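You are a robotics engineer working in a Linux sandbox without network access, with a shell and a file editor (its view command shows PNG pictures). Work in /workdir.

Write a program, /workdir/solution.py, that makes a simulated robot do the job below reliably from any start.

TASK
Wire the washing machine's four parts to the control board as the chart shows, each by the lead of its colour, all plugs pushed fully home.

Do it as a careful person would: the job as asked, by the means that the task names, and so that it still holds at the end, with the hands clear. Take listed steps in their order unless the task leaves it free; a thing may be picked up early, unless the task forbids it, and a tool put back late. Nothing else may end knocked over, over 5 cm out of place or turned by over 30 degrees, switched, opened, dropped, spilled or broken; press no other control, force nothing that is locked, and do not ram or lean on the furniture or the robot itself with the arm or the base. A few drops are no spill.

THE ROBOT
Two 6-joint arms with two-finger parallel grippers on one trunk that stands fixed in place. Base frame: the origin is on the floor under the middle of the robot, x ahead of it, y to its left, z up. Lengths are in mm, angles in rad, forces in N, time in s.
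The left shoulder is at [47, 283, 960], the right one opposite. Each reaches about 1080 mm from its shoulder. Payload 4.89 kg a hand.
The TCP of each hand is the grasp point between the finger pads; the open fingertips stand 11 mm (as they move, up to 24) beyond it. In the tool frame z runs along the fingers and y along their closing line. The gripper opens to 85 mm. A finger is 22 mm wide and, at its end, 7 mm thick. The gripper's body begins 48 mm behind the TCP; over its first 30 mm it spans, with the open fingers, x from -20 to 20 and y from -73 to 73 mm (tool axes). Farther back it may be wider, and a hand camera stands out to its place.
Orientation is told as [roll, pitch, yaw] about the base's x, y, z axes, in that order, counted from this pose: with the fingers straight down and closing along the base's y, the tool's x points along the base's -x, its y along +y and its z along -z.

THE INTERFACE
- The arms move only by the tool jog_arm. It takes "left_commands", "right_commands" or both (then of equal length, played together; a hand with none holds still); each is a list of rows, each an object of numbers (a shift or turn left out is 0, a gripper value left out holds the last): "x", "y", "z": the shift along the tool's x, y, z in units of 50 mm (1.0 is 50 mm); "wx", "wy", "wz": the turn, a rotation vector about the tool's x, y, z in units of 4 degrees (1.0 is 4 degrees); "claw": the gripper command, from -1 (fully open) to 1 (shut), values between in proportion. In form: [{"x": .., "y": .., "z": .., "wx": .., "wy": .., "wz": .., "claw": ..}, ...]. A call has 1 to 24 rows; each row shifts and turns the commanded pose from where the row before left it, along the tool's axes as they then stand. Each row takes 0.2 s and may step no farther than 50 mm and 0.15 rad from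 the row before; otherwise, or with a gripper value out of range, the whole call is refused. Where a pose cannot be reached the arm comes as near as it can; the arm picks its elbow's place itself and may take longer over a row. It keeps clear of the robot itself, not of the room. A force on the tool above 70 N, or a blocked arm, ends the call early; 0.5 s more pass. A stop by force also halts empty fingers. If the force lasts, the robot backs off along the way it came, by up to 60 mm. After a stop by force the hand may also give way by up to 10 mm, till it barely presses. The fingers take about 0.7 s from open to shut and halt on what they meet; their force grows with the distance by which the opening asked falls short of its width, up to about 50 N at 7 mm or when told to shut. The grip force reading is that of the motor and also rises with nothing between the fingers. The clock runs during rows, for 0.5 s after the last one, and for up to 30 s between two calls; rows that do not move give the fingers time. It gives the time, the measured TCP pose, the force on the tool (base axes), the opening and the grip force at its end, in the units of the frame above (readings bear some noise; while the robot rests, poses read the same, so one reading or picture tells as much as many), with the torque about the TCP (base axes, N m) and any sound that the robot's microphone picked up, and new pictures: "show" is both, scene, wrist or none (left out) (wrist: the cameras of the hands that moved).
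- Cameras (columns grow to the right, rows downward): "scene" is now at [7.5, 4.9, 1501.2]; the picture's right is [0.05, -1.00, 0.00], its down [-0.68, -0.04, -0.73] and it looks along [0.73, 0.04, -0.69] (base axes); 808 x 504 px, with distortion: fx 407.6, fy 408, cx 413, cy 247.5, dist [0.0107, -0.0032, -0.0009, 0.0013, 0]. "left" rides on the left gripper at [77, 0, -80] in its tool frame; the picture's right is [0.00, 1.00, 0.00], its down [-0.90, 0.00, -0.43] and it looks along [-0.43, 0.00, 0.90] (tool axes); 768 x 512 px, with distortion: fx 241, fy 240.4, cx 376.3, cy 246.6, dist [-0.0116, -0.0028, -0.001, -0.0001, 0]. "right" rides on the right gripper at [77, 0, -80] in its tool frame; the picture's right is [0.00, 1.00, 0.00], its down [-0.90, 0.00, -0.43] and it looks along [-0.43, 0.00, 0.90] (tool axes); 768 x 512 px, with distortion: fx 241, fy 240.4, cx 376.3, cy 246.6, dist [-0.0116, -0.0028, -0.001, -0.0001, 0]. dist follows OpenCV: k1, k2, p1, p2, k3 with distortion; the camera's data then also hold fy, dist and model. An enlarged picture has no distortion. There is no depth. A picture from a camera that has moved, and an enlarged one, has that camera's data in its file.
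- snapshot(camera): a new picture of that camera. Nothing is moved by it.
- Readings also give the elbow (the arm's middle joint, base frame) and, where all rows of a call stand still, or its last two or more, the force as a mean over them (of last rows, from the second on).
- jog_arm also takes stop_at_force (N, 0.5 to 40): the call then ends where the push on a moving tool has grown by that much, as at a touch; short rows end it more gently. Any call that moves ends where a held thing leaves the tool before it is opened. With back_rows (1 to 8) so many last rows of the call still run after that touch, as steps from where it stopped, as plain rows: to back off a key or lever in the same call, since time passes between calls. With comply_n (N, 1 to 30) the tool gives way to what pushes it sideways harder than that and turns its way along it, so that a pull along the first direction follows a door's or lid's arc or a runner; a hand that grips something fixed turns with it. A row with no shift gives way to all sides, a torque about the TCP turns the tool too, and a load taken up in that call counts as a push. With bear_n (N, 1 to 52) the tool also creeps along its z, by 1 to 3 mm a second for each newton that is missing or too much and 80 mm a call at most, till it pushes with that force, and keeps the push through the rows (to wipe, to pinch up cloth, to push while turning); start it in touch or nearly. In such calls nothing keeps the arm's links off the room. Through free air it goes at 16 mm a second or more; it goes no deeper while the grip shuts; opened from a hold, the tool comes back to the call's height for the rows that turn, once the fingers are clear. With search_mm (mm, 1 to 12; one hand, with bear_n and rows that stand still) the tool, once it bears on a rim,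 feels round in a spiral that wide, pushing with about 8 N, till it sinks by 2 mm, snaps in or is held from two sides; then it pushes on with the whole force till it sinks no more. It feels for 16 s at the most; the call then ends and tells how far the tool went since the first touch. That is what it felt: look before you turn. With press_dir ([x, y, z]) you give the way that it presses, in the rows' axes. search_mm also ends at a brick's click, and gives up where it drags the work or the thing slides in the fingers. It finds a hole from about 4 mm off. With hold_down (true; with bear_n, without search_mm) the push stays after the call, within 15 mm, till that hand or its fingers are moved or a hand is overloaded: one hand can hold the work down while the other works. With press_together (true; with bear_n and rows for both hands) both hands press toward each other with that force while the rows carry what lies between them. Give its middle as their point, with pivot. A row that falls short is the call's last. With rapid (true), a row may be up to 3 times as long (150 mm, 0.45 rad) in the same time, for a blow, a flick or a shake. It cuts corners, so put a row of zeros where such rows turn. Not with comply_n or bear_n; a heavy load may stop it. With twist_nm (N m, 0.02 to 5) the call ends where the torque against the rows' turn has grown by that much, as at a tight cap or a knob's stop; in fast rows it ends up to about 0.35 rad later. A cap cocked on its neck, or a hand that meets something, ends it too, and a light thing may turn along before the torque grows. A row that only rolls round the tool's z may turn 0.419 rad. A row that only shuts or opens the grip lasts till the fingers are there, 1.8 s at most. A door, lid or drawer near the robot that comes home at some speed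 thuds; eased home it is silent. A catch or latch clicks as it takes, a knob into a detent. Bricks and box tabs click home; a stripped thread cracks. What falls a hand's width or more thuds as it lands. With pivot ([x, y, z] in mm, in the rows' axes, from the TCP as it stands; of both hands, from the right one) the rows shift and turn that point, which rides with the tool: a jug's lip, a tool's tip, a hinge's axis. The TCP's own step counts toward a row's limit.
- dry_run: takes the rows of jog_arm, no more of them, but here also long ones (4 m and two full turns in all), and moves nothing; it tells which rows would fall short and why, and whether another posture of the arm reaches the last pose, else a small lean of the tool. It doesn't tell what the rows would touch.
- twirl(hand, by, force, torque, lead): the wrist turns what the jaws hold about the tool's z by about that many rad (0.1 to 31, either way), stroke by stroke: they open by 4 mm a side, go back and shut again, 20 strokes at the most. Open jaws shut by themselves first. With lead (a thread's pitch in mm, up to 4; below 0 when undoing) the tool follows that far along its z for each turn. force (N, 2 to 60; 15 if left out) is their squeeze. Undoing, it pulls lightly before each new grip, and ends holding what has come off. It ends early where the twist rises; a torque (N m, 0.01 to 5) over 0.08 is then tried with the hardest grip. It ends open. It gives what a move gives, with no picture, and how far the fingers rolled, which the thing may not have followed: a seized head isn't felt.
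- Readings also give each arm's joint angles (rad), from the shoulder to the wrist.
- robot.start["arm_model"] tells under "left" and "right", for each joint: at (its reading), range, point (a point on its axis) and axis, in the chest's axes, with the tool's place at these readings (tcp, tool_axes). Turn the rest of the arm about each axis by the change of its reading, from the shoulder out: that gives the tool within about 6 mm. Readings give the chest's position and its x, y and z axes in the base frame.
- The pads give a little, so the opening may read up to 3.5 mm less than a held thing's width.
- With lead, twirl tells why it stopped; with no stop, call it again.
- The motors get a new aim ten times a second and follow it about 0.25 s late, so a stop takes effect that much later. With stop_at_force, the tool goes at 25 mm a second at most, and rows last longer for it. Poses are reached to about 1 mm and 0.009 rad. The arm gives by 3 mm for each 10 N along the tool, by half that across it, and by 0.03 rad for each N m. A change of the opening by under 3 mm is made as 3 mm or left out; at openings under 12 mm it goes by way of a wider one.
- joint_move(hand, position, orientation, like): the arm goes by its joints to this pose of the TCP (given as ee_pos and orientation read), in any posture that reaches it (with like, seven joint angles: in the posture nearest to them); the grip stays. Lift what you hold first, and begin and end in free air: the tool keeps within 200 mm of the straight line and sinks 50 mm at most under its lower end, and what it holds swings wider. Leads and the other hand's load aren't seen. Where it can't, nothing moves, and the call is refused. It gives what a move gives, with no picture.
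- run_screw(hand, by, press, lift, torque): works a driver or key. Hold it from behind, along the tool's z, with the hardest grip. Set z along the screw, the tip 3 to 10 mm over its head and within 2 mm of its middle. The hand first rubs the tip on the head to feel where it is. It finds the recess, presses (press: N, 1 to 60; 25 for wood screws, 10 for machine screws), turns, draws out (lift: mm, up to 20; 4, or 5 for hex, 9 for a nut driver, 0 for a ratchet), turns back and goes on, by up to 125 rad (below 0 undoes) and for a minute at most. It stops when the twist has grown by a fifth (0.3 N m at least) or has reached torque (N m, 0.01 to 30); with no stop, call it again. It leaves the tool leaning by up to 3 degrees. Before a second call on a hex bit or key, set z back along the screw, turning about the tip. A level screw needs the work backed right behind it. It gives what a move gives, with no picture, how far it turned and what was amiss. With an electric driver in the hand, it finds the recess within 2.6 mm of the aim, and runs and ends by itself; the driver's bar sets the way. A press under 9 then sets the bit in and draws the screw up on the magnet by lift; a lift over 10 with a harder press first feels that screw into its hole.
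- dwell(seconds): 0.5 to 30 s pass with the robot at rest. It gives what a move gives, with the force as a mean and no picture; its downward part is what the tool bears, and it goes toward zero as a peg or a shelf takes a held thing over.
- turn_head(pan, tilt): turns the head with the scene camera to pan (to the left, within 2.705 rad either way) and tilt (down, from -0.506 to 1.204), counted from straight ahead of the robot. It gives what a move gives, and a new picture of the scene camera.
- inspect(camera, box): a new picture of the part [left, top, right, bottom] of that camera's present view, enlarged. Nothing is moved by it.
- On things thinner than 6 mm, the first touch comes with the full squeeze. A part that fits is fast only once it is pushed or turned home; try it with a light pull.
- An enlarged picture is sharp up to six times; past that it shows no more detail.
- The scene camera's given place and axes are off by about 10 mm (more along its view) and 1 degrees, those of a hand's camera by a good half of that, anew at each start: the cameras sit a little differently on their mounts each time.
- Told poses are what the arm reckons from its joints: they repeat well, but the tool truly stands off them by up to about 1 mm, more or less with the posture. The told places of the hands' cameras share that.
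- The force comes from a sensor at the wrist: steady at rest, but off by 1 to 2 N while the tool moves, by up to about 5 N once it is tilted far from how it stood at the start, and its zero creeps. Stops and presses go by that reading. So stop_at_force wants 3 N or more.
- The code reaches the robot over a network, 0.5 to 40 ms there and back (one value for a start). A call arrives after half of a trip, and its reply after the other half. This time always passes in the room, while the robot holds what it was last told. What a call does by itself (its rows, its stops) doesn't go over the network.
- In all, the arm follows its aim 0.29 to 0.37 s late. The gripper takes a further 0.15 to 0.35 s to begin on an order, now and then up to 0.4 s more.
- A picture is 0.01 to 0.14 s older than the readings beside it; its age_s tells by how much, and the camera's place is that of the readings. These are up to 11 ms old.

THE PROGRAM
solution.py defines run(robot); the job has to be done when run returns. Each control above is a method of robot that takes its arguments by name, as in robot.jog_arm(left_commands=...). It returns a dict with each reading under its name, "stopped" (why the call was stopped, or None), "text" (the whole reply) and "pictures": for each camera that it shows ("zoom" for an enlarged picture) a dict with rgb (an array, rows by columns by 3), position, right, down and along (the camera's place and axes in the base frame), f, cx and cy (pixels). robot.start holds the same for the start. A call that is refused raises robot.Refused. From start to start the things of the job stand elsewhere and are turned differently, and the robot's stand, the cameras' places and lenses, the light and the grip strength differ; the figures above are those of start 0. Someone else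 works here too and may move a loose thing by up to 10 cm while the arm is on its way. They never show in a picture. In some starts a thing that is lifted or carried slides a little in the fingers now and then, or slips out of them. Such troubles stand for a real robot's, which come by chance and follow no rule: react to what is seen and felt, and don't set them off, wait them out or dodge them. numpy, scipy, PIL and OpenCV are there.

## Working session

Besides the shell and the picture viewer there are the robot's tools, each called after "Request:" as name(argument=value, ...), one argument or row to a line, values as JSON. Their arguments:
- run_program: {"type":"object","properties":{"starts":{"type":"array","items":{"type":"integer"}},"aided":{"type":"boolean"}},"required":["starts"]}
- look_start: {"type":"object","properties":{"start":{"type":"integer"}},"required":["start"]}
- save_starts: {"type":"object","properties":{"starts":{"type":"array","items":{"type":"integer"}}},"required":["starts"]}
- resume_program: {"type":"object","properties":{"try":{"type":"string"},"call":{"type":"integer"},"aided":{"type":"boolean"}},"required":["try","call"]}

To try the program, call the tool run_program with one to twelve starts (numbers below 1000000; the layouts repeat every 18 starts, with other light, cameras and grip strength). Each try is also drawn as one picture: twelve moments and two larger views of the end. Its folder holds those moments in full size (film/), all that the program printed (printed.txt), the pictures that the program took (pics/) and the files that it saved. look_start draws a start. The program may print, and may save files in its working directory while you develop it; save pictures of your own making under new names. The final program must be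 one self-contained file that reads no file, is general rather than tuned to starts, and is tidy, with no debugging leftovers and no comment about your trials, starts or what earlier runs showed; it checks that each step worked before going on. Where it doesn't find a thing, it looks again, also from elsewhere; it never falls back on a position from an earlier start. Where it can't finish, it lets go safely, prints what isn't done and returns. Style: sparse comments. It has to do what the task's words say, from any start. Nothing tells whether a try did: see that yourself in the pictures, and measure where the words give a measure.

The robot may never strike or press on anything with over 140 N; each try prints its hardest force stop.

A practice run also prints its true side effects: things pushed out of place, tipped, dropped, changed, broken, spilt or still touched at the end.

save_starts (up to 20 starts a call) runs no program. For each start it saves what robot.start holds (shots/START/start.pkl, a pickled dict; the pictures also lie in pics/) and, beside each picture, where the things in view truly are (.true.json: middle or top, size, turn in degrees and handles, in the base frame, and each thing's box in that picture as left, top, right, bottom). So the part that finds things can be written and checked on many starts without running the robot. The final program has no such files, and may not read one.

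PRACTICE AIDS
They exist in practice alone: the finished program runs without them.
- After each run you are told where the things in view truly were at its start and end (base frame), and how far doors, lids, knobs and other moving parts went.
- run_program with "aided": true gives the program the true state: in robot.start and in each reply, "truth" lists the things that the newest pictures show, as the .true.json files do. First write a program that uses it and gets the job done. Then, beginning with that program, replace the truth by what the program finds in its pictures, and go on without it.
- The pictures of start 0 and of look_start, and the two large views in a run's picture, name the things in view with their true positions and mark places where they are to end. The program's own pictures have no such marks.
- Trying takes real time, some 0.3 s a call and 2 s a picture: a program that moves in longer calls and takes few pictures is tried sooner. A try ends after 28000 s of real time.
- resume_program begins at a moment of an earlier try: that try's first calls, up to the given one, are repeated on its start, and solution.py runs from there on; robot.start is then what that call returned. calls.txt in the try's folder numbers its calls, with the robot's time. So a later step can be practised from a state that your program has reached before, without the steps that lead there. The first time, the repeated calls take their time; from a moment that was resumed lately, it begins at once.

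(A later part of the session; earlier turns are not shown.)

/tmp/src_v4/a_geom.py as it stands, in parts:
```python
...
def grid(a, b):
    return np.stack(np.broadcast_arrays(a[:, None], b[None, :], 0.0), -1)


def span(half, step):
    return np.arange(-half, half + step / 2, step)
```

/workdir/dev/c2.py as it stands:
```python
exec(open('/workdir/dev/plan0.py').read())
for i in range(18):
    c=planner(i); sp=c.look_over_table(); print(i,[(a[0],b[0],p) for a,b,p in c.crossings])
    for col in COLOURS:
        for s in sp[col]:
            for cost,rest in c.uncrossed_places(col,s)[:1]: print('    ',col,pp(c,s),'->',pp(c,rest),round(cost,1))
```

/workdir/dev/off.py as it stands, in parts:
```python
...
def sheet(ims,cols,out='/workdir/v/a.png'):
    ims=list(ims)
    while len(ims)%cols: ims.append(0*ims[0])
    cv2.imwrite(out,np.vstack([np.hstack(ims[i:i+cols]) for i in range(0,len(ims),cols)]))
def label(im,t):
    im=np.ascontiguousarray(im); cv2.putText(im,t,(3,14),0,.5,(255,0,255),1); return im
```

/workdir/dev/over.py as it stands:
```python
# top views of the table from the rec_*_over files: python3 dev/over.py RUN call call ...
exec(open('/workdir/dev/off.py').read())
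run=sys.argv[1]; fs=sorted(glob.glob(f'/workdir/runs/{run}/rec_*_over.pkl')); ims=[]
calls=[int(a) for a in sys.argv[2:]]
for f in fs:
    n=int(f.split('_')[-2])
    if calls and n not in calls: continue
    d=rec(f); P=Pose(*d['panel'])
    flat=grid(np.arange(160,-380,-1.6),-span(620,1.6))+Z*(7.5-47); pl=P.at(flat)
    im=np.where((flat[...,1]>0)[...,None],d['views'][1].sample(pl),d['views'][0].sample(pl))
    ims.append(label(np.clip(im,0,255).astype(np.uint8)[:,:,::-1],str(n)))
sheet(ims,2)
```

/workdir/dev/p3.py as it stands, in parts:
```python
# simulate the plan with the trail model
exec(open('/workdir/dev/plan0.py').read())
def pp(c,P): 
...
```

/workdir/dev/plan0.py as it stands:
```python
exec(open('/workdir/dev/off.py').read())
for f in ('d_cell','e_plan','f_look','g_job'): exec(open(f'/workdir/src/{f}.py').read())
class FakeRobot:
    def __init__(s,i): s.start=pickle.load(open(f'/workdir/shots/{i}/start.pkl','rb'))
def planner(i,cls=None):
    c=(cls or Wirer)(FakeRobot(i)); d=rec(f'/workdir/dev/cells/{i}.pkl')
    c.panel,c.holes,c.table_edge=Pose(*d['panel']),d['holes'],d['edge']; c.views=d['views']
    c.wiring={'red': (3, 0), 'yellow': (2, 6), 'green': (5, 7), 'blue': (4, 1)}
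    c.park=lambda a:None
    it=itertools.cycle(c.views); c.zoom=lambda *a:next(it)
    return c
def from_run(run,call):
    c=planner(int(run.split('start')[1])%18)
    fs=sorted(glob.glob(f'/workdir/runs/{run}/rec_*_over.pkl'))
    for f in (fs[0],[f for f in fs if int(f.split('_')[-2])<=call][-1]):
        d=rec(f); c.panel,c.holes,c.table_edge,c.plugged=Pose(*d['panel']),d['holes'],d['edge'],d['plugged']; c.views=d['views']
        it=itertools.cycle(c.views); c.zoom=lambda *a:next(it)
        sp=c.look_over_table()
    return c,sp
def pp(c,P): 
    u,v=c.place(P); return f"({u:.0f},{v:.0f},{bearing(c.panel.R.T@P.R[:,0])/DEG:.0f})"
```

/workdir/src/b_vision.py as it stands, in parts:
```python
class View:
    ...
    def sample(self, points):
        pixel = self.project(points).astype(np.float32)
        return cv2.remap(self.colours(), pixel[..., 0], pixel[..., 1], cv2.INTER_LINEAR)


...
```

```bash
cd /workdir && cat dev/off.py && python3 dev/sum.py runs/020_start20 runs/020_start26 | cut -c1-260
```

```text
import sys,pickle,glob,json,time
for f in ('a_geom','b_vision','c_arm'): exec(open(f'/workdir/src/{f}.py').read())
np.set_printoptions(precision=2,suppress=True,linewidth=160)
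sys.path.insert(0,'/workdir/dev')
from vis0 import load
M0={'left':np.r_[-0.6,5.1,2.1,np.radians([.1,.6,-.3])],'right':np.r_[-0.8,.4,6.8,np.radians([-.5,.8,.2])],'scene':np.r_[4.6,1.6,14.5,np.radians([-.6,.3,-1.3])]}
def eul(P): return f"{P.p} {Rotation.from_matrix(P.R).as_euler('xyz')/DEG}"
def box_lines(lo,hi):
    c=np.array(list(itertools.product(*zip(lo,hi))),float)
    return [(c[i],c[j]) for i in range(8) for j in range(i) if bin(i^j).count('1')==1]
def draw(view,P,img=None,col=(255,0,255),scale=1):
    if img is None: img=cv2.resize(view.rgb[:,:,::-1].copy(),None,fx=scale,fy=scale,interpolation=cv2.INTER_CUBIC)
    L=box_lines(-BODY,BODY)+box_lines([12,-6,-4],[25,6,4])+[(np.array([-12,0,0.]),np.array([-20,0,0.]))]
    for a,b in L:
        a,b=[tuple(np.rint(((view.project(P.at(q))+.5)*scale-.5)*16).astype(int).tolist()) for q in (a,b)]
        cv2.line(img,a,b,col,1,cv2.LINE_AA,4)
    return img
def draw2(view,patch,P,scale=1.5,img=None,col=(255,0,255)):
    if img is None: img=cv2.resize(view.rgb[:,:,::-1].copy(),None,fx=scale,fy=scale,interpolation=cv2.INTER_CUBIC)
    pts,nr,sh=visible_edges(patch,P.p[None],P.R[None])
    W=P.at(pts[0]); e,_,d,s=patch.misses(W[None],(nr@P.R.T))
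    for k in np.nonzero(sh[0])[0]:
        a=tuple(np.rint(((view.project(W[k])+.5)*scale-.5)*16).astype(int).tolist())
        cv2.circle(img,a,32,(255,255,0) if d[0,k]<.35 else col,-1,cv2.LINE_AA,4)
    return img
def bracket(cam,start=0):
    st=pickle.load(open(f'/workdir/shots/{start%18}/start.pkl','rb'))
    Rm=Rotation.from_euler("xyz", st[f"{cam}_orientation"]).as_matrix()
    return Pose(st[f"{cam}_ee_pos"], Rm @ tool_axes(math.pi, 0)).inverse()@View(st['pictures'][cam]).told
def gp(px,pz,th,roll=0):
    n=np.array([math.sin(th*DEG),0,math.cos(th*DEG)]); R_=np.column_stack([n,Y,np.cross(n,Y)])
    return Pose([px,0,pz],R_@plug_axes(0,0,roll*DEG))
def g(P): return f"{P.p} {math.atan2(P.R[0,0],P.R[2,0])/DEG:.1f}"
def crop(im,c0,w,h):
    c0=c0.astype(int); return np.pad(im,((h,h),(w,w),(0,0)))[c0[1]+h//2:c0[1]+h//2+h,c0[0]+w//2:c0[0]+w//2+w]
def rview(d):
    v=View.__new__(View); v.__dict__.update(d); v.told=Pose(*d['told']); v.pose=Pose(*d['pose'])
    v.rgb=cv2.imdecode(np.frombuffer(d['rgb'],np.uint8),1); return v
def rec(f):
    d=pickle.load(open(f,'rb'))
    if 'view' in d: d['view']=rview(d['view'])
    if 'views' in d: d['views']=[rview(v) for v in d['views']]
    return d
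def sheet(ims,cols,out='/workdir/v/a.png'):
    ims=list(ims)
    while len(ims)%cols: ims.append(0*ims[0])
    cv2.imwrite(out,np.vstack([np.hstack(ims[i:i+cols]) for i in range(0,len(ims),cols)]))
def label(im,t):
    im=np.ascontiguousarray(im); cv2.putText(im,t,(3,14),0,.5,(255,0,255),1); return im
== runs/020_start20 PRINT not wired: green
@38 r (-89,-94,8|105,0,-0)0.71 4.6 r15w18 (-130,360,8|96,-0,0) la0.80 o18.1
@59 r (-102,15,8|-89,0,1)0.72 2.8 r58w18 3 la0.87 o18.1 mg0.87 e-7 b30 <snap>
@86 r (-120,290,8|117,-0,0)0.68 2.5 l46w18 0 la0.78 o18.1 mg0.85 e-7 b30 <snap>
@112 g (-196,-4,8|-92,0,1)0.67 5.6 r15w18 (-160,-480,8|-89,-0,0) la0.73 o18.1
@132 b (-151,173,8|92,0,-0)0.70 4.8 l15w18 (-160,280,8|86,-0,0) la0.76 o18.1
@151 b (-161,281,8|88,0,-0)0.72 5.4 l15w18 (-160,400,8|87,-0,0) la0.76 o18.1
@170 g (-151,-252,8|-81,-1,1)0.63 5.0 r15w18 (-160,-480,8|-87,-0,0) la0.76 o18.1
@191 b (-151,171,8|91,0,-0)0.70 6.7 l58w18 1 la0.75 o18.1 mg0.89 e-7 b30 <snap>
@218 b (-158,-85,9|-133,-4,-0)0.72 7.3 r52w18 4 la0.81 o18.1 tip6 mg0.78 e-7 b30 <snap>
@244 g (-115,-273,8|-96,-0,1)0.66 4.7 r15w18 (-130,-440,8|-94,-0,0) la0.77 o18.1
@263 y (-127,-24,8|74,0,-0)0.77 4.8 r15w18 (-160,160,8|88,-0,0) la0.84 o18.1
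@284 y (-162,162,8|90,0,-0)0.73 3.4 l58w18 2 la0.79 o18.1 mg0.88 e-7 b30 <snap>
@311 y (-153,-162,8|-131,-0,-0)0.73 3.1 r58w18 6 la0.88 o18.1 mg0.83 e-7 b30 <snap>
@337 g (-131,-440,8|-101,-0,1)0.66 13.5 r58w18 7 la0.80 o18.1 mg0.85 STOP@356 b20 STOP@357(it sank and bears again, or is held from) e-8 b30 b38 b52 <snap> BACK [ 0.6  1.4 24.6] open 8.0
@371 g (12,-117,20|-21,-0,0)0.60 inf None None !! the green plug can't be reached
@380 g (12,-117,21|-21,0,0)0.60 inf None None !! the green plug can't be reached
@395 g (23,43,36|-22,-78,71)0.41 (18,85,67|-22,79,-68)0.29 (16,50,50|-8,-75,80)0.32 None0.00 !! the green plug can't be made out
@416 g None0.00 !! the green plug can't be made out
@431 g None0.00 !! the green plug can't be made out
@446 g (24,44,33|-29,-77,64)0.40 (28,40,25|-40,-76,53)0.34 (15,51,52|-74,-68,-64)0.30 None0.00 !! the green plug can't be made out
@467 g None0.00 !! the green plug can't be made out
@482 g None0.00 !! the green plug can't be made out
@509 g (49,32,59|133,74,42)0.33 (31,85,29|32,-80,29)0.36 None0.00 !! the green plug can't be made out
@540 g (11,-0,54|-23,-65,-21)0.34 (18,48,44|30,-66,119)0.37 None0.00 !! the green plug can't be made out
@571 g (63,19,30|47,-78,45)0.49 (22,37,99|-14,-44,76)0.43 2.1 r58w15 5 la0.35[-5.2, -6.9] !! the green plug isn't where it was STOP@585 STOP@586(the force on the tool passed its limit a) !! the right hand can't get to [ 500. -520. 1000.] STOP@587(the force on 
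@618 g (55,-24,22|178,13,92)0.27 None0.00 !! the green plug can't be made out
@635 g None0.00 !! the green plug can't be made out !! not wired: green
== runs/020_start26 PRINT not wired: yellow
@38 b (-161,34,8|-83,-0,0)0.70 3.0 r46w18 4 la0.85 o18.1 mg0.77 e-7 b30 <snap>
@66 b (-159,215,8|126,0,0)0.69 2.3 l58w18 1 la0.82 o18.1 mg0.71 e-7 b30 <snap>
@92 r (-101,-58,8|89,0,-1)0.69 6.0 l15w18 (-160,360,8|93,-0,0) la0.76[-0.1, -1.8] o18.1
@114 r (-124,19,8|-85,-0,1)0.69 2.5 r40w18 3 la0.84 o18.1 <thud> STOP@129(the held thing left the tool; the comman) !! the plug has slipped out of the fingers
@133 r (-177,5,8|-93,0,1)0.70 2.3 r46w18 3 la0.87[-1.0, -1.6] o18.1 mg0.78 e-7 b30 <snap>
@160 r (-134,278,8|119,0,0)0.65 1.1 l58w18 0 la0.82[0.7, -1.7] o18.1 mg0.71 e-6 b30 <snap>
@186 y (-139,-51,8|90,0,-0)0.75 5.2 l15w18 (-160,80,8|92,-0,0) la0.77[0.1, -2.1] o18.1
@207 y (-159,81,8|95,0,-0)0.69 3.8 l58w18 2 la0.79[-0.2, -1.6] o18.1 tip-6 mg0.64 STOP@226 e-3True[0.3, -1.8] b30 b38 b52 BACK [ 0.8 -0.2 12. ] open 8.4 g2:8.68/0.37 g2:None/0.24 g2:None/0.21 !! the yellow plug hasn't gone home
@247 g (-104,92,8|-101,0,1)0.65 4.3 r15w18 (-160,-360,8|-96,-0,0) la0.76 o18.1
@269 g (-131,-16,8|85,0,-1)0.68 2.0 l40w18 5 la0.79[-0.0, -1.9] o18.1 mg0.77[-0.2, 1.2, 1.6] e-7 b30 <snap> STOP@293 STOP@294
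@299 g (-135,-321,8|-127,0,-0)0.68 1.1 r58w18 7 la0.84 o18.1 STOP@312(the held thing left the tool; the comman) !! the plug has slipped out of the fingers
@317 g (-86,-346,9|-117,-3,1)0.68 1.3 r52w18 7 la0.82 o18.1 mg0.80 e-7 b30 <snap>
@343 y (-81,35,16|127,-23,139)0.73 4.4 l40w18 2 la0.77 !! no clean grip on the yellow plug (opening 23 mm)
@361 y (-81,35,16|127,-23,138)0.73 5.0 l40w18 2 la0.76 !! no clean grip on the yellow plug (opening 23 mm)
@379 y (-81,35,16|128,-23,138)0.73 5.3 l15w18 (-100,120,8|88,-0,0) la0.82 !! no clean grip on the yellow plug (opening 23 mm)
@397 y (-114,-214,8|-154,-1,-0)0.73 7.4 r15w18 (-160,-360,8|-103,-0,0) la0.83 o18.1 STOP@411
@416 y (-145,-311,8|-124,-0,0)0.73 14.4 r58w18 6 la0.86[-1.6, -1.2] o18.1 mg0.85 e-7 b30 <snap>
@442 y (-21,-49,32|-168,-1,90)0.68 inf None None !! the yellow plug can't be reached
@451 y (-21,-49,32|-168,-1,90)0.68 inf None None !! the yellow plug can't be reached
@466 y None0.00 !! the yellow plug can't be made out
@481 y None0.00 !! the yellow plug can't be made out !! no loose plug is in sight !! no loose plug is in sight !! no loose plug is in sight !! no loose plug is in sight !! no loose plug is in sight !! no loose plug is in sight
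@622 y None0.00 !! the yellow plug can't be made out !! no loose plug is in sight !! not wired: yellow
```

```bash
cd /workdir && python3 dev/sum.py runs/020_start{19,22,23,24,28} | cut -c1-220; ls runs/020_start19 | head -30; ls runs/020_start19/film
```

```text
== runs/020_start19 PRINT all four leads are wired
@38 b (-175,54,8|-86,-0,1)0.74 5.2 r58w18 4 la0.87 o17.9 mg0.88 e-7 b30 <snap>
@65 b (-160,218,8|127,0,0)0.73 4.8 l30fw18 1 la0.83 o17.9 mg0.80 e-9 b30 <snap>
@92 r (-86,-52,8|97,0,-0)0.71 4.0 r15w18 (-160,320,8|97,-0,0) la0.80 o17.9
@113 r (-114,-20,8|-84,-0,1)0.70 2.3 r58w18 3 la0.88 o17.9 mg0.87 e-7 b30 <snap>
@140 r (-138,280,8|120,-0,0)0.70 1.8 l40w18 0 la0.83 o17.9 mg0.82 e-7 b30 <snap>
@166 g (-78,107,8|-95,0,1)0.74 4.7 r0w18 (-100,-360,8|-93,-0,0) la0.73 o17.9 STOP@179(the held thing left the tool; the comman) !! the plug has slipped out of the fingers
@184 g (-101,-10,8|-99,0,1)0.71 4.5 r15w18 (-100,-360,8|-92,-0,0) la0.77 o17.9
@204 g (-93,-15,8|88,-0,-1)0.70 2.2 r64w18 5 la0.78 o17.9 mg0.88 e-7 b30 <snap>
@231 g (-92,-341,8|-115,-0,-0)0.67 1.2 r52w18 7 la0.86 o17.9 mg0.80 e-7 b30 <snap>
@257 y (-183,-126,8|104,0,-0)0.75 3.5 r15w18 (-160,160,8|94,-0,0) la0.84 o17.9
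@278 y (-161,162,8|97,0,-0)0.71 2.1 l40w18 2 la0.83 o17.9 mg0.82 e-7 b30 <snap>
@305 y (-120,-179,8|-118,-1,-0)0.72 0.4 r52w18 6 la0.87 o17.9 mg0.79 e-7 b30 <snap> g0:0.00/0.76 g1:0.19/0.81 g2:0.57/0.81 g3:0.57/0.83 g4:0.74/0.79 g5:0.43/0.81 g6:0.31/0.78 g7:0.74/0.74 !! all four leads are wired
== runs/020_start22 PRINT all four leads are wired
@38 g (-128,-32,8|-90,0,1)0.68 7.2 r15w18 (-100,-320,8|-88,-0,0) la0.76 o18.0
@58 g (-99,-320,8|-88,0,1)0.66 9.1 r15w18 (-160,-400,8|-94,-0,0) la0.78 o18.0
@77 r (-86,-84,8|100,0,-1)0.70 5.8 r15w18 (-130,280,8|97,-0,0) la0.78 o18.0
@98 r (-128,283,8|100,0,-1)0.68 6.1 l15w18 (-160,360,8|98,-0,0) la0.82 o18.0
@117 r (-109,22,8|-85,-1,-0)0.73 4.2 r34w18 3 la0.86[-2.0, -0.1] o18.0 mg0.89 e-7 b30 <snap>
@145 r (-136,278,8|120,0,-0)0.72 2.1 l58w18 0 la0.84 o18.0 mg0.89 e-7 b30 <snap>
@171 g (-158,-400,8|-95,0,1)0.68 10.6 r58w18 7 la0.79 o18.0 mg0.85 e-7 b30 <snap>
@198 g (-139,-52,12|87,-15,9)0.74 7.6 l40w18 5 la0.84[0.5, -1.6] o18.5 mg0.81 e-7 b30 <snap>
@226 y (-169,-134,8|105,0,-0)0.71 5.3 r15w18 (-160,120,8|96,-0,0) la0.82 o18.0
@247 y (-158,121,8|100,0,-0)0.74 3.7 l58w18 2 la0.82 o18.0 mg0.85 e-7 b30 <snap>
@274 y (-101,-196,8|-118,0,-0)0.71 3.5 r46w18 6 la0.87 o18.0 mg0.86 e-7 b30 <snap>
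@300 b (-133,-86,8|-107,0,0)0.72 3.7 l15w18 (-160,-240,8|-100,-0,0) la0.80 o18.0
@322 b (-103,99,8|80,0,-0)0.73 2.2 l58w18 1 la0.78[-0.3, -1.7] o18.0 mg0.90[0.2, 1.6, 0.4] e-8 b30 <snap>
@349 b (-141,-76,8|-129,-1,-0)0.69 2.7 r36fw18 4 la0.83[-1.5, -2.2] o18.0 mg0.74 e-9 b30 <snap> STOP@372 STOP@373 STOP@374 STOP@375 STOP@376 STOP@377(the force on the tool passed its limit a) !! the right hand can't get 
@409 y (-72,-156,11|-51,-7,90)0.75 2.1 r58w15 6 la0.78 o15.2 mg0.81 STOP@428 b20 STOP@429(it sank and bears again, or is held from) e-8 b30 b38 b52 <snap> BACK [ 1.6 -0.2 23.8] open 8.0 g0:-0.19/0.81 g1:-0.02/0.81 g2:1.4
== runs/020_start23 PRINT all four leads are wired
@38 b (-175,30,8|-97,0,0)0.74 4.2 r52w18 4 la0.85 o17.8 mg0.83 STOP@56 e-7 b30 <snap>
@64 b (-124,236,8|118,-0,0)0.69 3.5 l46w18 1 la0.76 o17.8 mg0.75 e-7 b30 <snap>
@90 r (-82,-36,7|98,0,-1)0.70 3.3 r15w18 (-160,320,8|98,-0,0) la0.80 o17.8
@111 r (-113,-22,8|-83,-0,1)0.72 1.6 r58w18 3 la0.84 o17.8 mg0.89 STOP@130 b20 STOP@131(it sank and bears again, or is held from) e-9 b30 b38 b52 <snap> STOP@138(the force on the tool passed its limit a) BACK [ 0.1 -0.4 
@145 r (-133,262,8|123,-1,0)0.67 1.4 l52w18 0 la0.82[0.1, -1.6] o17.8 mg0.78 e-7 b30 <snap>
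@171 g (-73,85,8|-88,-0,1)0.64 3.2 l15w18 (-100,-80,8|-92,-0,0) la0.75 o17.8
@191 g (-99,-81,8|-89,-0,1)0.69 1.6 r58w18 7 la0.84 o17.8 mg0.85 e-7 b30 <snap>
@218 g (-127,-11,8|118,-0,0)0.66 1.5 r64w18 5 la0.83 o17.8 mg0.85 e-7 b30 <snap>
@245 y (-140,-147,8|110,0,-0)0.72 3.2 r15w18 (-160,160,8|100,-0,0) la0.84 o17.8
@266 y (-160,162,8|103,0,-0)0.69 2.9 l58w18 2 la0.79[0.0, -1.6] o17.8 mg0.67 e-7 b30 <snap>
@293 y (-90,-179,10|-109,-14,-180)0.76 0.0 r58w18 6 la0.86 o17.8 tip6 mg0.83 e-6 b30 <snap> g0:-0.31/0.73 g1:-0.09/0.80 g2:-0.13/0.78 g3:-0.37/0.80 g4:-0.13/0.78 g5:0.09/0.80 g6:0.01/0.80 g7:0.19/0.78 !! all four leads a
== runs/020_start24 PRINT all four leads are wired
@38 g (-141,-47,8|-96,0,1)0.68 7.1 r46w18 7 la0.82 o18.1 mg0.74 e-6 b30 <snap>
@64 g (-104,-3,8|110,0,-1)0.64 7.0 r52w18 5 la0.72 o18.1 mg0.82 e-6 b30 <snap>
@90 b (-138,101,8|-89,0,1)0.68 5.6 l15w18 (-130,-40,8|-89,-0,0) la0.74 o18.1
@110 b (-130,-41,8|-86,-0,0)0.72 4.0 r58w18 4 la0.85[-0.7, -1.6] o18.1 mg0.88 e-6 b30 <snap>
@137 b (-126,237,8|117,-0,0)0.67 1.9 l40w18 1 la0.78 o18.1 STOP@150(the held thing left the tool; the comman) !! the plug has slipped out of the fingers
@155 b (-83,261,10|106,-6,-1)0.68 1.6 l46w18 1 la0.70 o18.1 mg0.76 e-7 b30 <snap>
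@181 y (-195,-9,9|96,0,-0)0.72 3.6 l15w18 (-160,160,8|90,-0,0) la0.75 o18.1
@202 y (-160,161,8|93,0,-0)0.68 2.4 l58w18 2 la0.77 o18.1 mg0.86 e-7 b30 <snap>
@229 y (-141,-173,9|-128,-1,-0)0.72 1.7 r40w18 6 la0.81 o18.1 mg0.86 e-6True[-0.1, 1.6] b30 <snap>
@255 r (-95,-90,8|97,0,-1)0.69 3.0 r15w18 (-160,320,8|96,-0,0) la0.81 o18.1
@276 r (-119,-21,8|-85,-0,1)0.73 1.3 r52w18 3 la0.87[-0.5, -1.6] o18.1 mg0.89 e-6 b30 <snap>
@303 r (-138,280,8|120,0,0)0.66 0.6 l46w18 0 la0.76 o18.1 mg0.86 e-7 b30 <snap> g0:-0.01/0.77 g1:0.36/0.74 g2:0.53/0.76 g3:0.70/0.75 g4:0.57/0.76 g5:1.04/0.82 g6:0.86/0.79 g7:1.03/0.77 !! all four leads are wired
== runs/020_start28 PRINT all four leads are wired
@38 r (-115,-21,8|94,0,-0)0.75 6.4 l15w18 (-100,320,8|90,-0,0) la0.76 o18.1
@60 r (-90,-24,8|-90,0,0)0.76 5.9 l15w18 (-100,-40,8|-90,-0,0) la0.78 o18.1
@81 r (-98,-42,8|-86,0,1)0.76 3.9 r34w18 3 la0.84 o18.1 mg0.89 e-6 b30 <snap>
@107 r (-91,296,8|108,0,-1)0.69 2.6 l52w18 0 la0.79 o18.3 mg0.87 e-8 b30 <snap>
@133 b (-193,76,8|-100,0,1)0.70 6.1 l15w18 (-160,0,8|-94,-0,0) la0.74 o18.1
@152 b (-158,0,8|-91,-0,0)0.74 4.5 r40w18 4 la0.86 o18.1 mg0.87 e-6 b30 <snap>
@179 b (-126,236,8|118,-0,0)0.66 2.6 l46w18 1 la0.81 o18.1 mg0.85 e-7 b30 <snap>
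@205 y (-166,-91,8|93,0,-1)0.74 6.1 r15w18 (-160,160,8|91,-0,0) la0.82 o18.1
@226 y (-159,161,8|94,0,-1)0.71 4.7 l58w18 2 la0.80 o18.1 mg0.84 STOP@245 e-5 b30 <snap>
@253 y (-136,-174,8|-127,0,-0)0.75 4.1 r40w18 6 la0.83 o18.1 mg0.89 e-7 b30 <snap>
@279 g (-72,51,8|-93,-0,1)0.63 4.7 l15w18 (-160,-80,8|-102,-0,0) la0.70 o18.1
@299 g (-158,-82,8|-99,-0,1)0.67 3.0 r46w18 7 la0.83 o18.1 mg0.79 e-7 b30 <snap>
@325 g (-128,-11,8|120,0,-1)0.64 2.9 r46w18 5 la0.84 o18.1 mg0.85 e-7 b30 <snap> g0:0.32/0.74 g1:-0.32/0.78 g2:-0.09/0.75 g3:0.10/0.77 g4:0.33/0.80 g5:0.40/0.74 g6:0.31/0.80 g7:0.51/0.79 !! all four leads are wired
calls.txt
film
film.png
pics
printed.txt
rec_038_over.pkl
rec_044_loose.pkl
rec_048_again.pkl
rec_054_held.pkl
rec_065_over.pkl
rec_071_loose.pkl
rec_075_again.pkl
rec_081_held.pkl
rec_092_over.pkl
rec_098_loose.pkl
rec_101_again.pkl
rec_113_over.pkl
rec_119_loose.pkl
rec_123_again.pkl
rec_129_held.pkl
rec_140_over.pkl
rec_146_loose.pkl
rec_149_again.pkl
rec_155_held.pkl
rec_166_over.pkl
rec_172_loose.pkl
rec_175_again.pkl
rec_184_over.pkl
rec_190_loose.pkl
rec_193_again.pkl
00_0s.png
01_30s.png
02_62s.png
03_113s.png
04_144s.png
05_185s.png
06_238s.png
07_306s.png
08_383s.png
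09_535s.png
10_664s.png
11_795s.png
```

View /workdir/runs/020_start19/film.png

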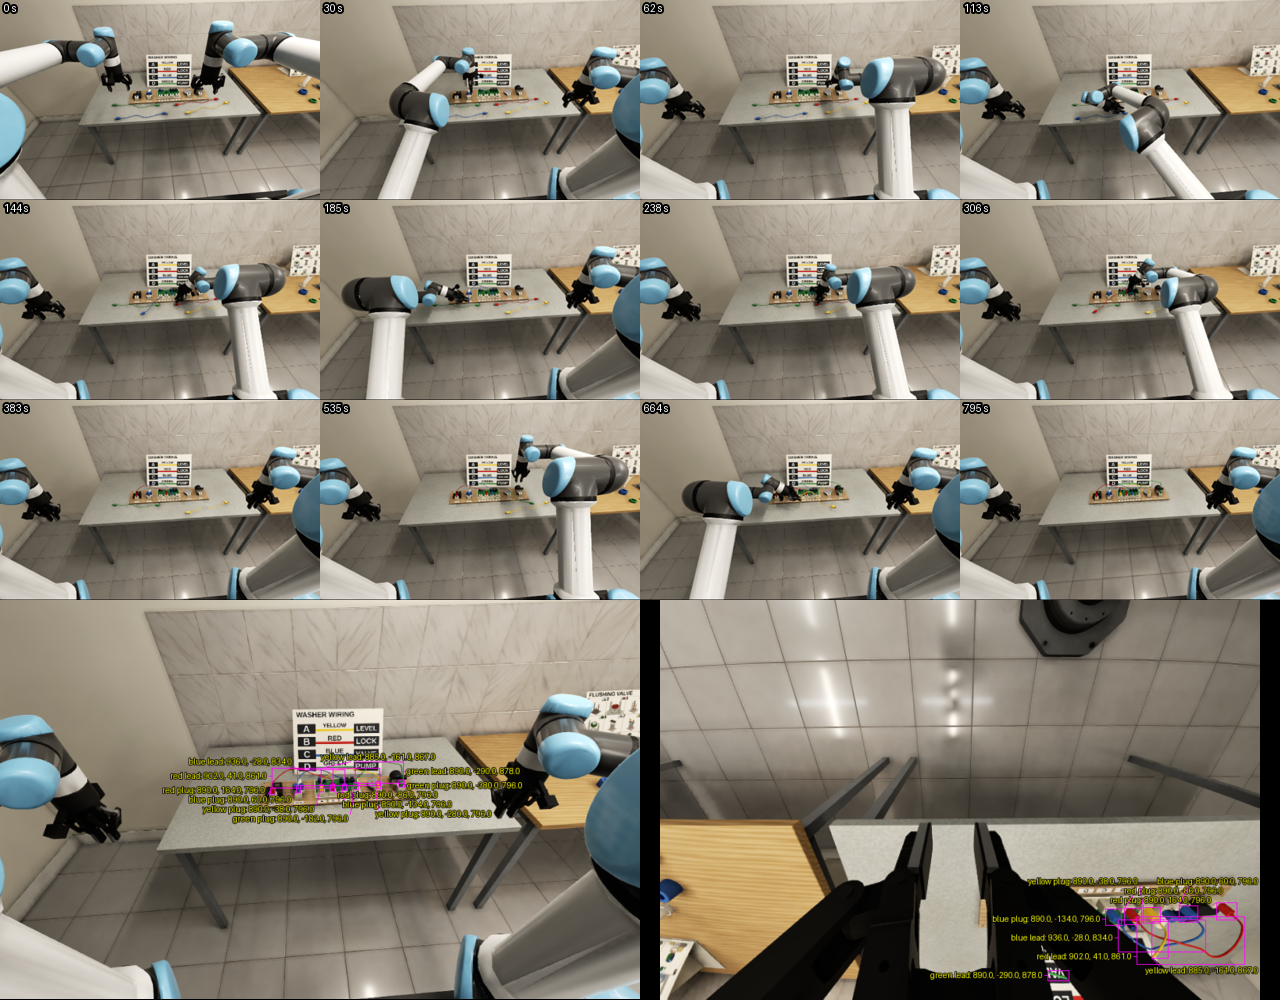

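```bash
cd /workdir && python3 dev/over.py 020_start20 38 112 191 218 244 337 371 395
```

```text
(no output)
```

View /workdir/v/a.png

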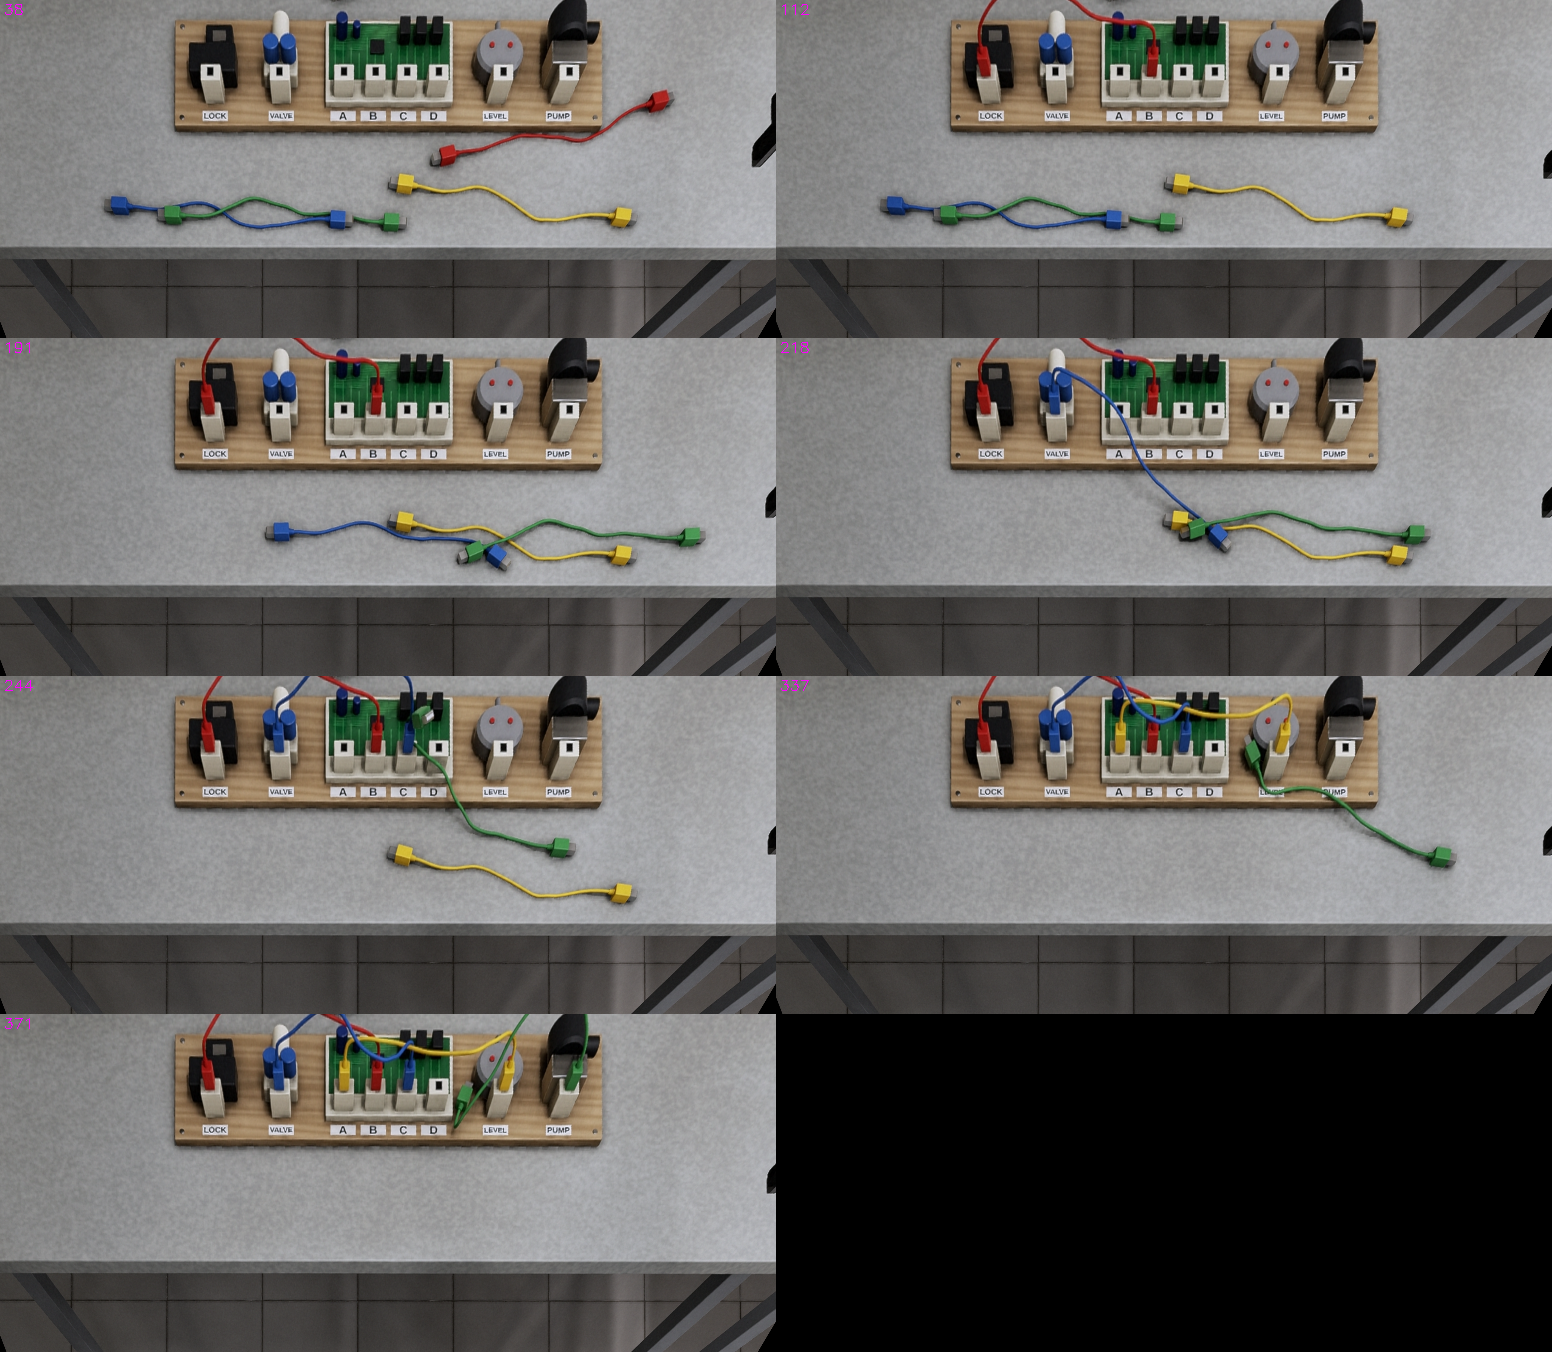

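```bash
cd /workdir && cp -r src /tmp/src_v5 && cat > dev/c3.py <<'E'
exec(open('/workdir/dev/plan0.py').read())
ims=[]
for i in map(int,sys.argv[1:]):
    c=planner(i); P=c.panel
    flat=grid(np.arange(-10,-290,-1.2),-span(560,1.4))+Z*(7.5-47); pl=P.at(flat)
    im=np.where((flat[...,1]>0)[...,None],c.views[1].sample(pl),c.views[0].sample(pl))
    ims.append(label(np.clip(im,0,255).astype(np.uint8)[:,:,::-1],f'{i} edge {c.table_edge:.0f} x {P.p[0]:.0f}'))
sheet(ims,2)
E
python3 dev/c3.py 0 2 3 4 11 15 1 5 6 7 8 9
```

```text
(no output)
```

View /workdir/v/a.png

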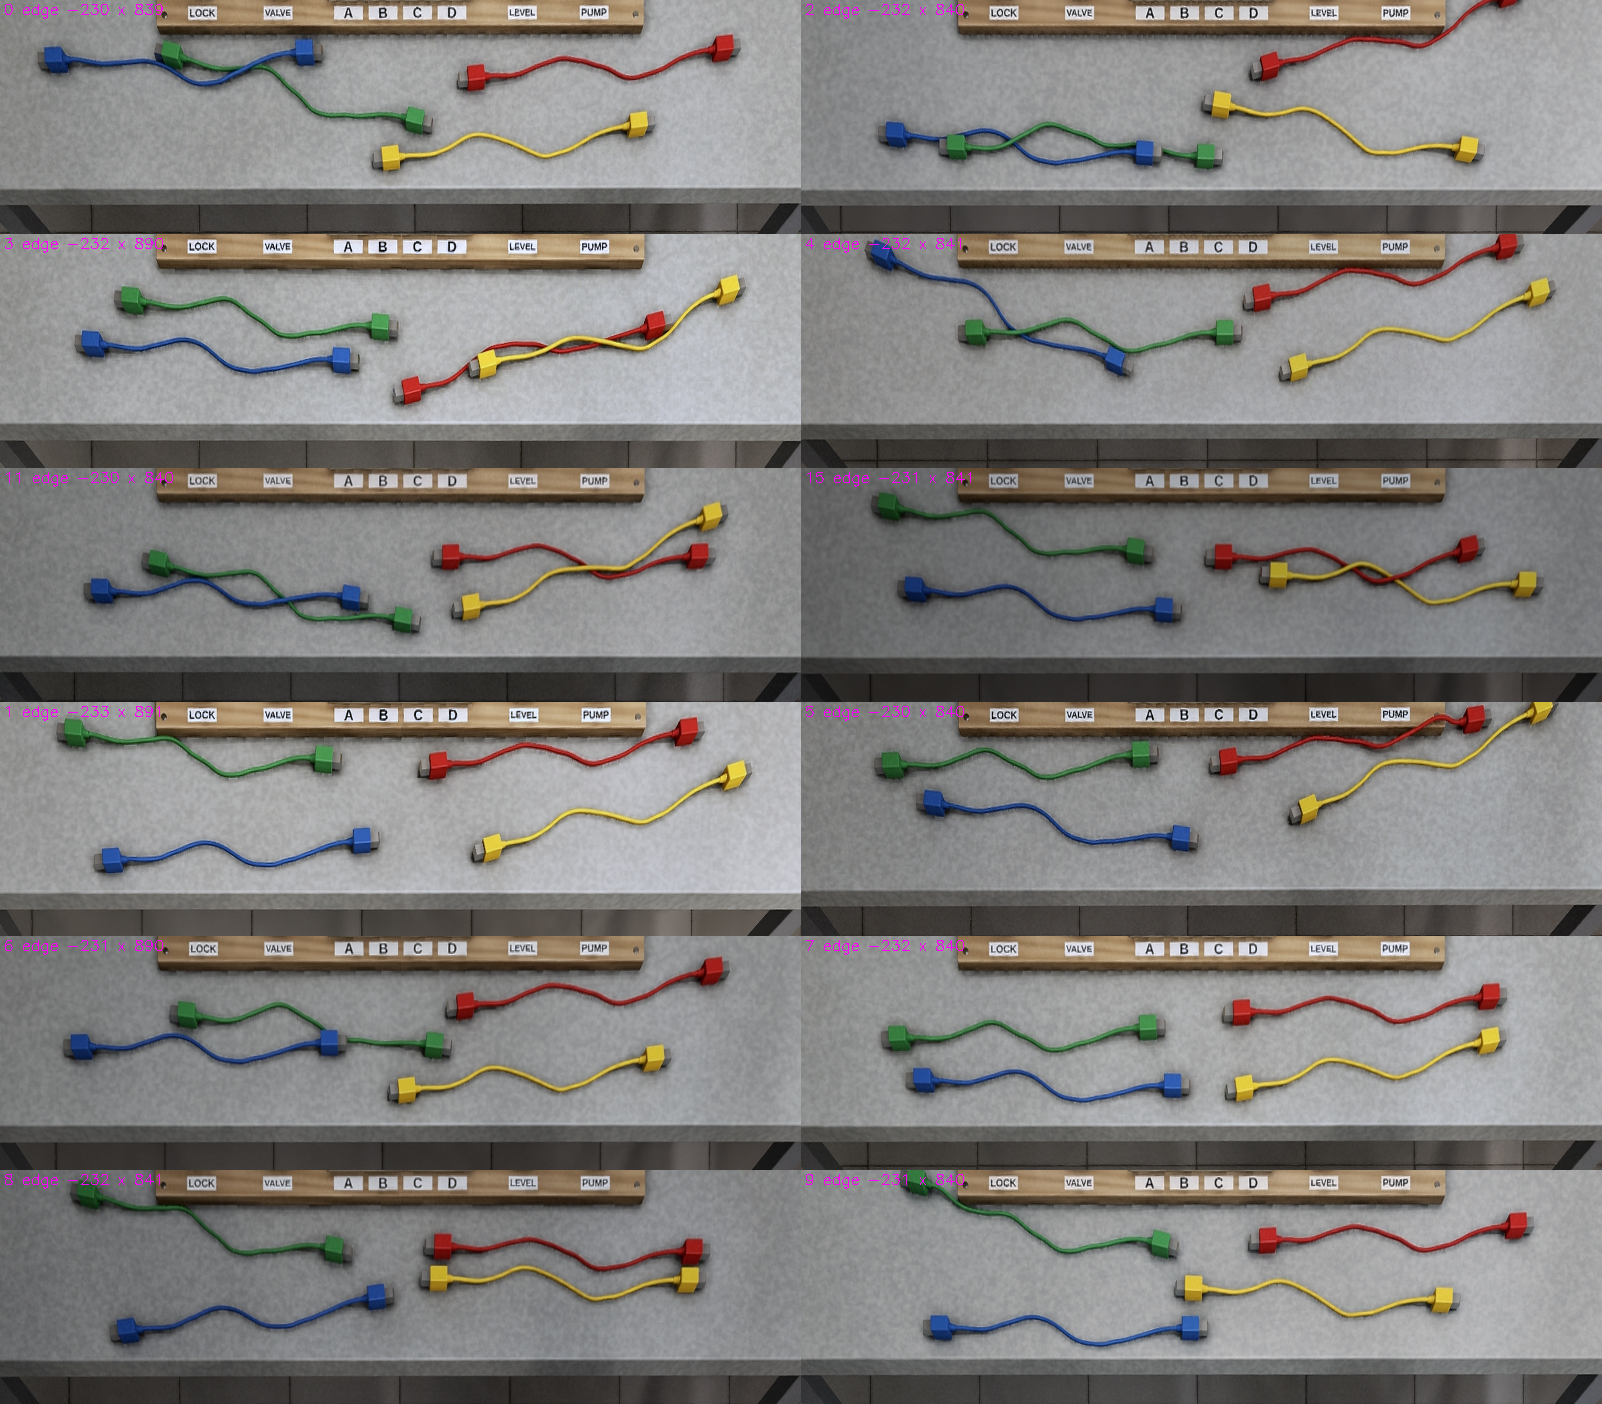

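```bash
cd /workdir && python3 dev/sum.py runs/018_start{0,3,4} runs/019_start* runs/020_start29 | cut -c1-150 | awk '/^==/{n=0} n++<9'; python3 dev/c2.py | grep -v '\[\]'
```

```text
== runs/018_start0 PRINT not wired: blue
@38 r (-103,-104,7|96,0,-0)0.72 3.2 r15w18 (-160,280,8|96,-0,0) la0.81 o18.0
@59 r (-123,-62,8|-89,0,1)0.71 2.4 r46w18 3 la0.84 o18.0 mg0.76 e-5 b30 <snap>
@86 r (-147,269,8|123,-0,0)0.71 0.5 l58w18 0 la0.82 o18.0 mg0.70 STOP@104 b20 <snap> STOP@105(it sank and bears again, or is held from) e-13True[1.2, 
@113 g (-156,-20,8|-103,-0,1)0.69 3.7 r15w18 (-130,-400,8|-93,-0,0) la0.75 o18.0
@135 g (-92,-57,8|68,0,-0)0.67 1.4 l58w18 5 la0.79[-1.6, -1.5] o18.0 mg0.74 STOP@155 b20 <snap> STOP@156(it sank and bears again, or is held from) e-1
@164 g (-116,-334,7|-122,-0,-0)0.68 0.4 r58w18 7 la0.83 o18.0 mg0.83 e-7 b30 <snap>
@190 y (-200,15,8|97,0,-0)0.73 0.9 l58w18 2 la0.84 o18.0 mg0.87 e-7 b30 <snap>
@217 y (-141,-180,11|-120,-16,0)0.74 0.1 r58w18 6 la0.88 o18.0 mg0.75 e-7 b30 <snap>
== runs/018_start3 PRINT all four leads are wired
@38 b (-161,83,8|-93,0,0)0.75 4.2 l15w18 (-130,-80,8|-89,-0,0) la0.79 o18.0
@57 b (-129,-82,8|-85,0,0)0.71 2.4 r46w18 4 la0.83 o18.0 mg0.48 STOP@75 b20 STOP@76(it sank and bears again, or is held from) e-4True[-0.0, 6.7] b30 b
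@86 b (-125,246,9|116,-3,-1)0.69 1.1 l58w18 1 la0.78 o18.0 mg0.69 e-6 b30 <snap>
@112 r (-197,-14,8|103,0,-0)0.69 4.3 l15w18 (-160,320,8|92,-0,0) la0.78 o18.0
@132 r (-141,-23,8|-84,-0,0)0.72 2.1 r34w18 3 la0.83 o18.0 mg0.86 e-6 b30 <snap> STOP@156
@161 r (-140,274,8|120,0,0)0.70 0.2 l58w18 0 la0.83 o18.0 mg0.73 e-7 b30 <snap>
@187 g (-121,29,8|-95,-0,1)0.69 5.2 r0w18 (-100,-320,8|-90,-0,0) la0.73 o18.0
@209 g (-106,25,8|89,0,-1)0.68 2.7 l40w18 5 la0.80 o18.0 mg0.75 e-6 b30 <snap>
== runs/018_start4 PRINT all four leads are wired
@38 r (-86,-84,8|100,0,-1)0.71 4.4 r15w18 (-160,280,8|99,-0,0) la0.79 o18.0
@59 r (-112,-60,8|-90,0,0)0.68 3.4 r52w18 3 la0.87 STOP@70 o18.0 mg0.76 STOP@77 b20 STOP@78(it sank and bears again, or is held from) e-8 b30 b42 b52 
@92 r (1,23,64|-75,88,-15)0.54 inf None None !! the red plug can't be reached
@101 r (1,23,65|-64,88,-26)0.54 inf None None !! the red plug can't be reached
@110 g (-127,-31,8|-89,0,1)0.69 5.4 r15w18 (-100,-320,8|-88,-0,0) la0.73 o18.0
@130 r (-158,260,8|135,-1,-0)0.78 3.1 l15w18 (-160,320,8|118,-0,0) la0.84 o18.0
@149 r (-143,292,8|122,-0,0)0.74 3.0 l15w18 (-160,360,8|115,-0,0) la0.81 o18.0 STOP@163
@168 b (-137,-12,8|-134,0,-0)0.70 5.6 l15w18 (-160,-80,8|-104,-0,0) la0.80 o18.4
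== runs/019_start18 PRINT all four leads are wired
@38 r (-104,-105,8|96,0,-0)0.73 6.1 r15w18 (-160,240,8|96,-0,0) la0.78 o17.8
@59 r (-118,-99,8|-86,0,0)0.71 4.5 r58w18 3 la0.84 o17.8 mg0.77 STOP@78 b20 STOP@79(it sank and bears again, or is held from) e-7 b5 b5 b52 <snap> b2 
@94 r (-160,255,8|133,0,-0)0.70 2.1 l58w18 0 la0.79 o17.8 mg0.73 e-7 b5 b5 b52 <snap> b2 STOP@120(the held thing left the tool; the comman) BACK [-0.6
@126 b (-73,134,8|-89,-0,0)0.71 6.6 l15w18 (-130,-80,8|-95,-0,0) la0.78 o17.8
@147 b (-130,-80,8|-93,-0,0)0.72 4.0 r46w18 4 la0.86 o17.8 mg0.75 e-7 b30 <snap>
@174 b (-100,250,10|111,-11,-0)0.66 3.0 l58w18 1 la0.80 o17.8 mg0.85 e-7 b30 <snap>
@199 g (-155,-20,8|-103,0,0)0.68 3.9 r15w18 (-100,-360,8|-91,-0,0) la0.74 o17.8
@221 g (-99,-16,8|88,0,-1)0.63 2.1 l40w18 5 la0.79 o17.8 mg0.79 e-7 b5 b5 b52 <snap> b2 STOP@248(the held thing left the tool; the comman) BACK [ 0.5 
== runs/019_start33 PRINT all four leads are wired
@38 b (-180,53,8|-94,0,0)0.71 4.4 r40w18 4 la0.86 o18.0 mg0.84 e-6 b5 b5 b52 <snap> b2 STOP@66(the held thing left the tool; the comman) BACK [ 0.6  0
@72 b (-139,231,8|121,-0,0)0.67 3.2 l58w18 1 la0.80 o18.0 mg0.80 e-7 b5 b5 b52 <snap> BACK [-0.6 -0.9 24.4] open 9.9
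@104 y (-138,-107,8|88,0,-1)0.77 6.8 r15w18 (-67,-127,8|64,-0,0) la0.82 o18.0
@123 r (-116,-30,8|90,0,-1)0.69 3.9 l15w18 (-160,280,8|94,-0,0) la0.76 o18.0
@145 r (-159,281,8|94,0,-1)0.69 5.6 l15w18 (-160,360,8|97,-0,0) la0.78 o18.0
@164 r (-115,12,12|-81,-16,5)0.73 7.1 r58w18 3 la0.78 o18.0 tip-25 mg0.63[1.8, -0.2, -0.5] STOP@183 b20 STOP@184(it sank and bears again, or is held f
@197 r (-134,280,8|119,0,-0)0.69 1.1 l58w18 0 la0.82 o18.0 mg0.82 e-8 b30 <snap>
@223 y (-126,45,8|84,0,-0)0.73 4.4 l58w18 2 la0.77 o18.0 mg0.86 e-7 b5 b5 b52 <snap> BACK [-0.3 -0.7 24.5] open 9.9
== runs/020_start29 PRINT all four leads are wired
@38 y (-68,-432,8|-76,0,0)0.72 4.0 r15w18 (-162,-440,8|-93,-0,0) la0.84 o17.9
@57 r (-117,-70,8|91,0,-0)0.75 5.3 l15w18 (-100,280,8|89,-0,0) la0.81 o17.9
@79 r (-100,-64,8|-92,0,0)0.74 3.5 r46w18 3 la0.88 o17.9 mg0.76 e-7True[-0.4, 1.8] b30 <snap>
@105 r (-84,293,8|108,0,-0)0.74 2.0 l58w18 0 la0.83 o17.9 mg0.88 e-7 b30 <snap>
@132 b (-166,69,8|-98,-0,1)0.76 6.6 l15w18 (-130,-80,8|-87,-0,0) la0.77 o17.9
@152 b (-129,-81,8|-84,-0,1)0.72 3.8 r58w18 4 la0.85 o17.9 mg0.87 e-8 b30 <snap>
@179 b (-141,228,11|129,-15,-0)0.73 3.1 l58w18 1 la0.82 o17.9 mg0.86 e-6 b30 <snap>
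@205 g (-192,-4,8|-100,0,1)0.70 4.1 r15w18 (-130,-360,8|-90,-0,0) la0.72 o17.9
0 [('b', 'g', array([-92., 217.]))]
     blue (-82,482,92) -> (3,464,75) 2.0
     blue (-72,134,-88) -> (-168,179,-131) 2.3
2 [('g', 'b', array([-179.,  266.]))]
     green (-186,342,88) -> (-117,311,56) 2.0
     green (-197,-5,-91) -> (-273,11,-104) 10.8
3 [('y', 'r', array([-148., -206.])), ('y', 'r', array([-139., -285.]))]
     yellow (-78,-457,-76) -> (-148,-467,-84) 2.0
     yellow (-166,-121,104) -> (-94,-138,69) 2.0
4 [('g', 'b', array([-128.,  258.]))]
     green (-128,316,91) -> (-71,250,18) 3.8
     green (-128,-32,-89) -> (-251,-5,-109) 9.0
11 [('y', 'r', array([-130., -261.])), ('b', 'g', array([-168.,  161.]))]
     yellow (-69,-433,-73) -> (-174,-438,-95) 2.8
     yellow (-176,-98,98) -> (-48,-113,72) 5.0
     blue (-157,418,87) -> (-40,384,67) 2.0
     blue (-166,69,-98) -> (-242,108,-126) 8.4
15 [('y', 'r', array([-129., -206.])), ('r', 'y', array([-142., -268.]))]
     red (-107,-372,-76) -> (-223,-341,-122) 6.8
     yellow (-138,-107,88) -> (-58,-137,61) 4.8
```

```bash
cd /workdir && ls runs/018_start0/rec_*over* | tr '\n' ' '; python3 dev/over.py 018_start0 $(ls runs/018_start0/rec_*over* | sed 's/.*rec_0*\([0-9]*\)_over.*/\1/' | head -12); python3 - <<'E'
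import cv2
im=cv2.imread('/workdir/v/a.png'); cv2.imwrite('/workdir/v/a.png',cv2.resize(im,None,fx=.75,fy=.75,interpolation=cv2.INTER_AREA))
E
```

```text
runs/018_start0/rec_038_over.pkl runs/018_start0/rec_059_over.pkl runs/018_start0/rec_086_over.pkl runs/018_start0/rec_113_over.pkl runs/018_start0/rec_135_over.pkl runs/018_start0/rec_164_over.pkl runs/018_start0/rec_190_over.pkl runs/018_start0/rec_217_over.pkl runs/018_start0/rec_242_over.pkl runs/018_start0/rec_269_over.pkl runs/018_start0/rec_288_over.pkl runs/018_start0/rec_312_over.pkl runs/018_start0/rec_336_over.pkl runs/018_start0/rec_360_over.pkl runs/018_start0/rec_375_over.pkl runs/018_start0/rec_399_over.pkl runs/018_start0/rec_421_over.pkl runs/018_start0/rec_448_over.pkl runs/018_start0/rec_465_over.pkl runs/018_start0/rec_484_over.pkl runs/018_start0/rec_499_over.pkl runs/018_start0/rec_523_over.pkl runs/018_start0/rec_550_over.pkl runs/018_start0/rec_569_over.pkl runs/018_start0/rec_589_over.pkl runs/018_start0/rec_609_over.pkl runs/018_start0/rec_629_over.pkl runs/018_start0/rec_649_over.pkl runs/018_start0/rec_669_over.pkl 
```

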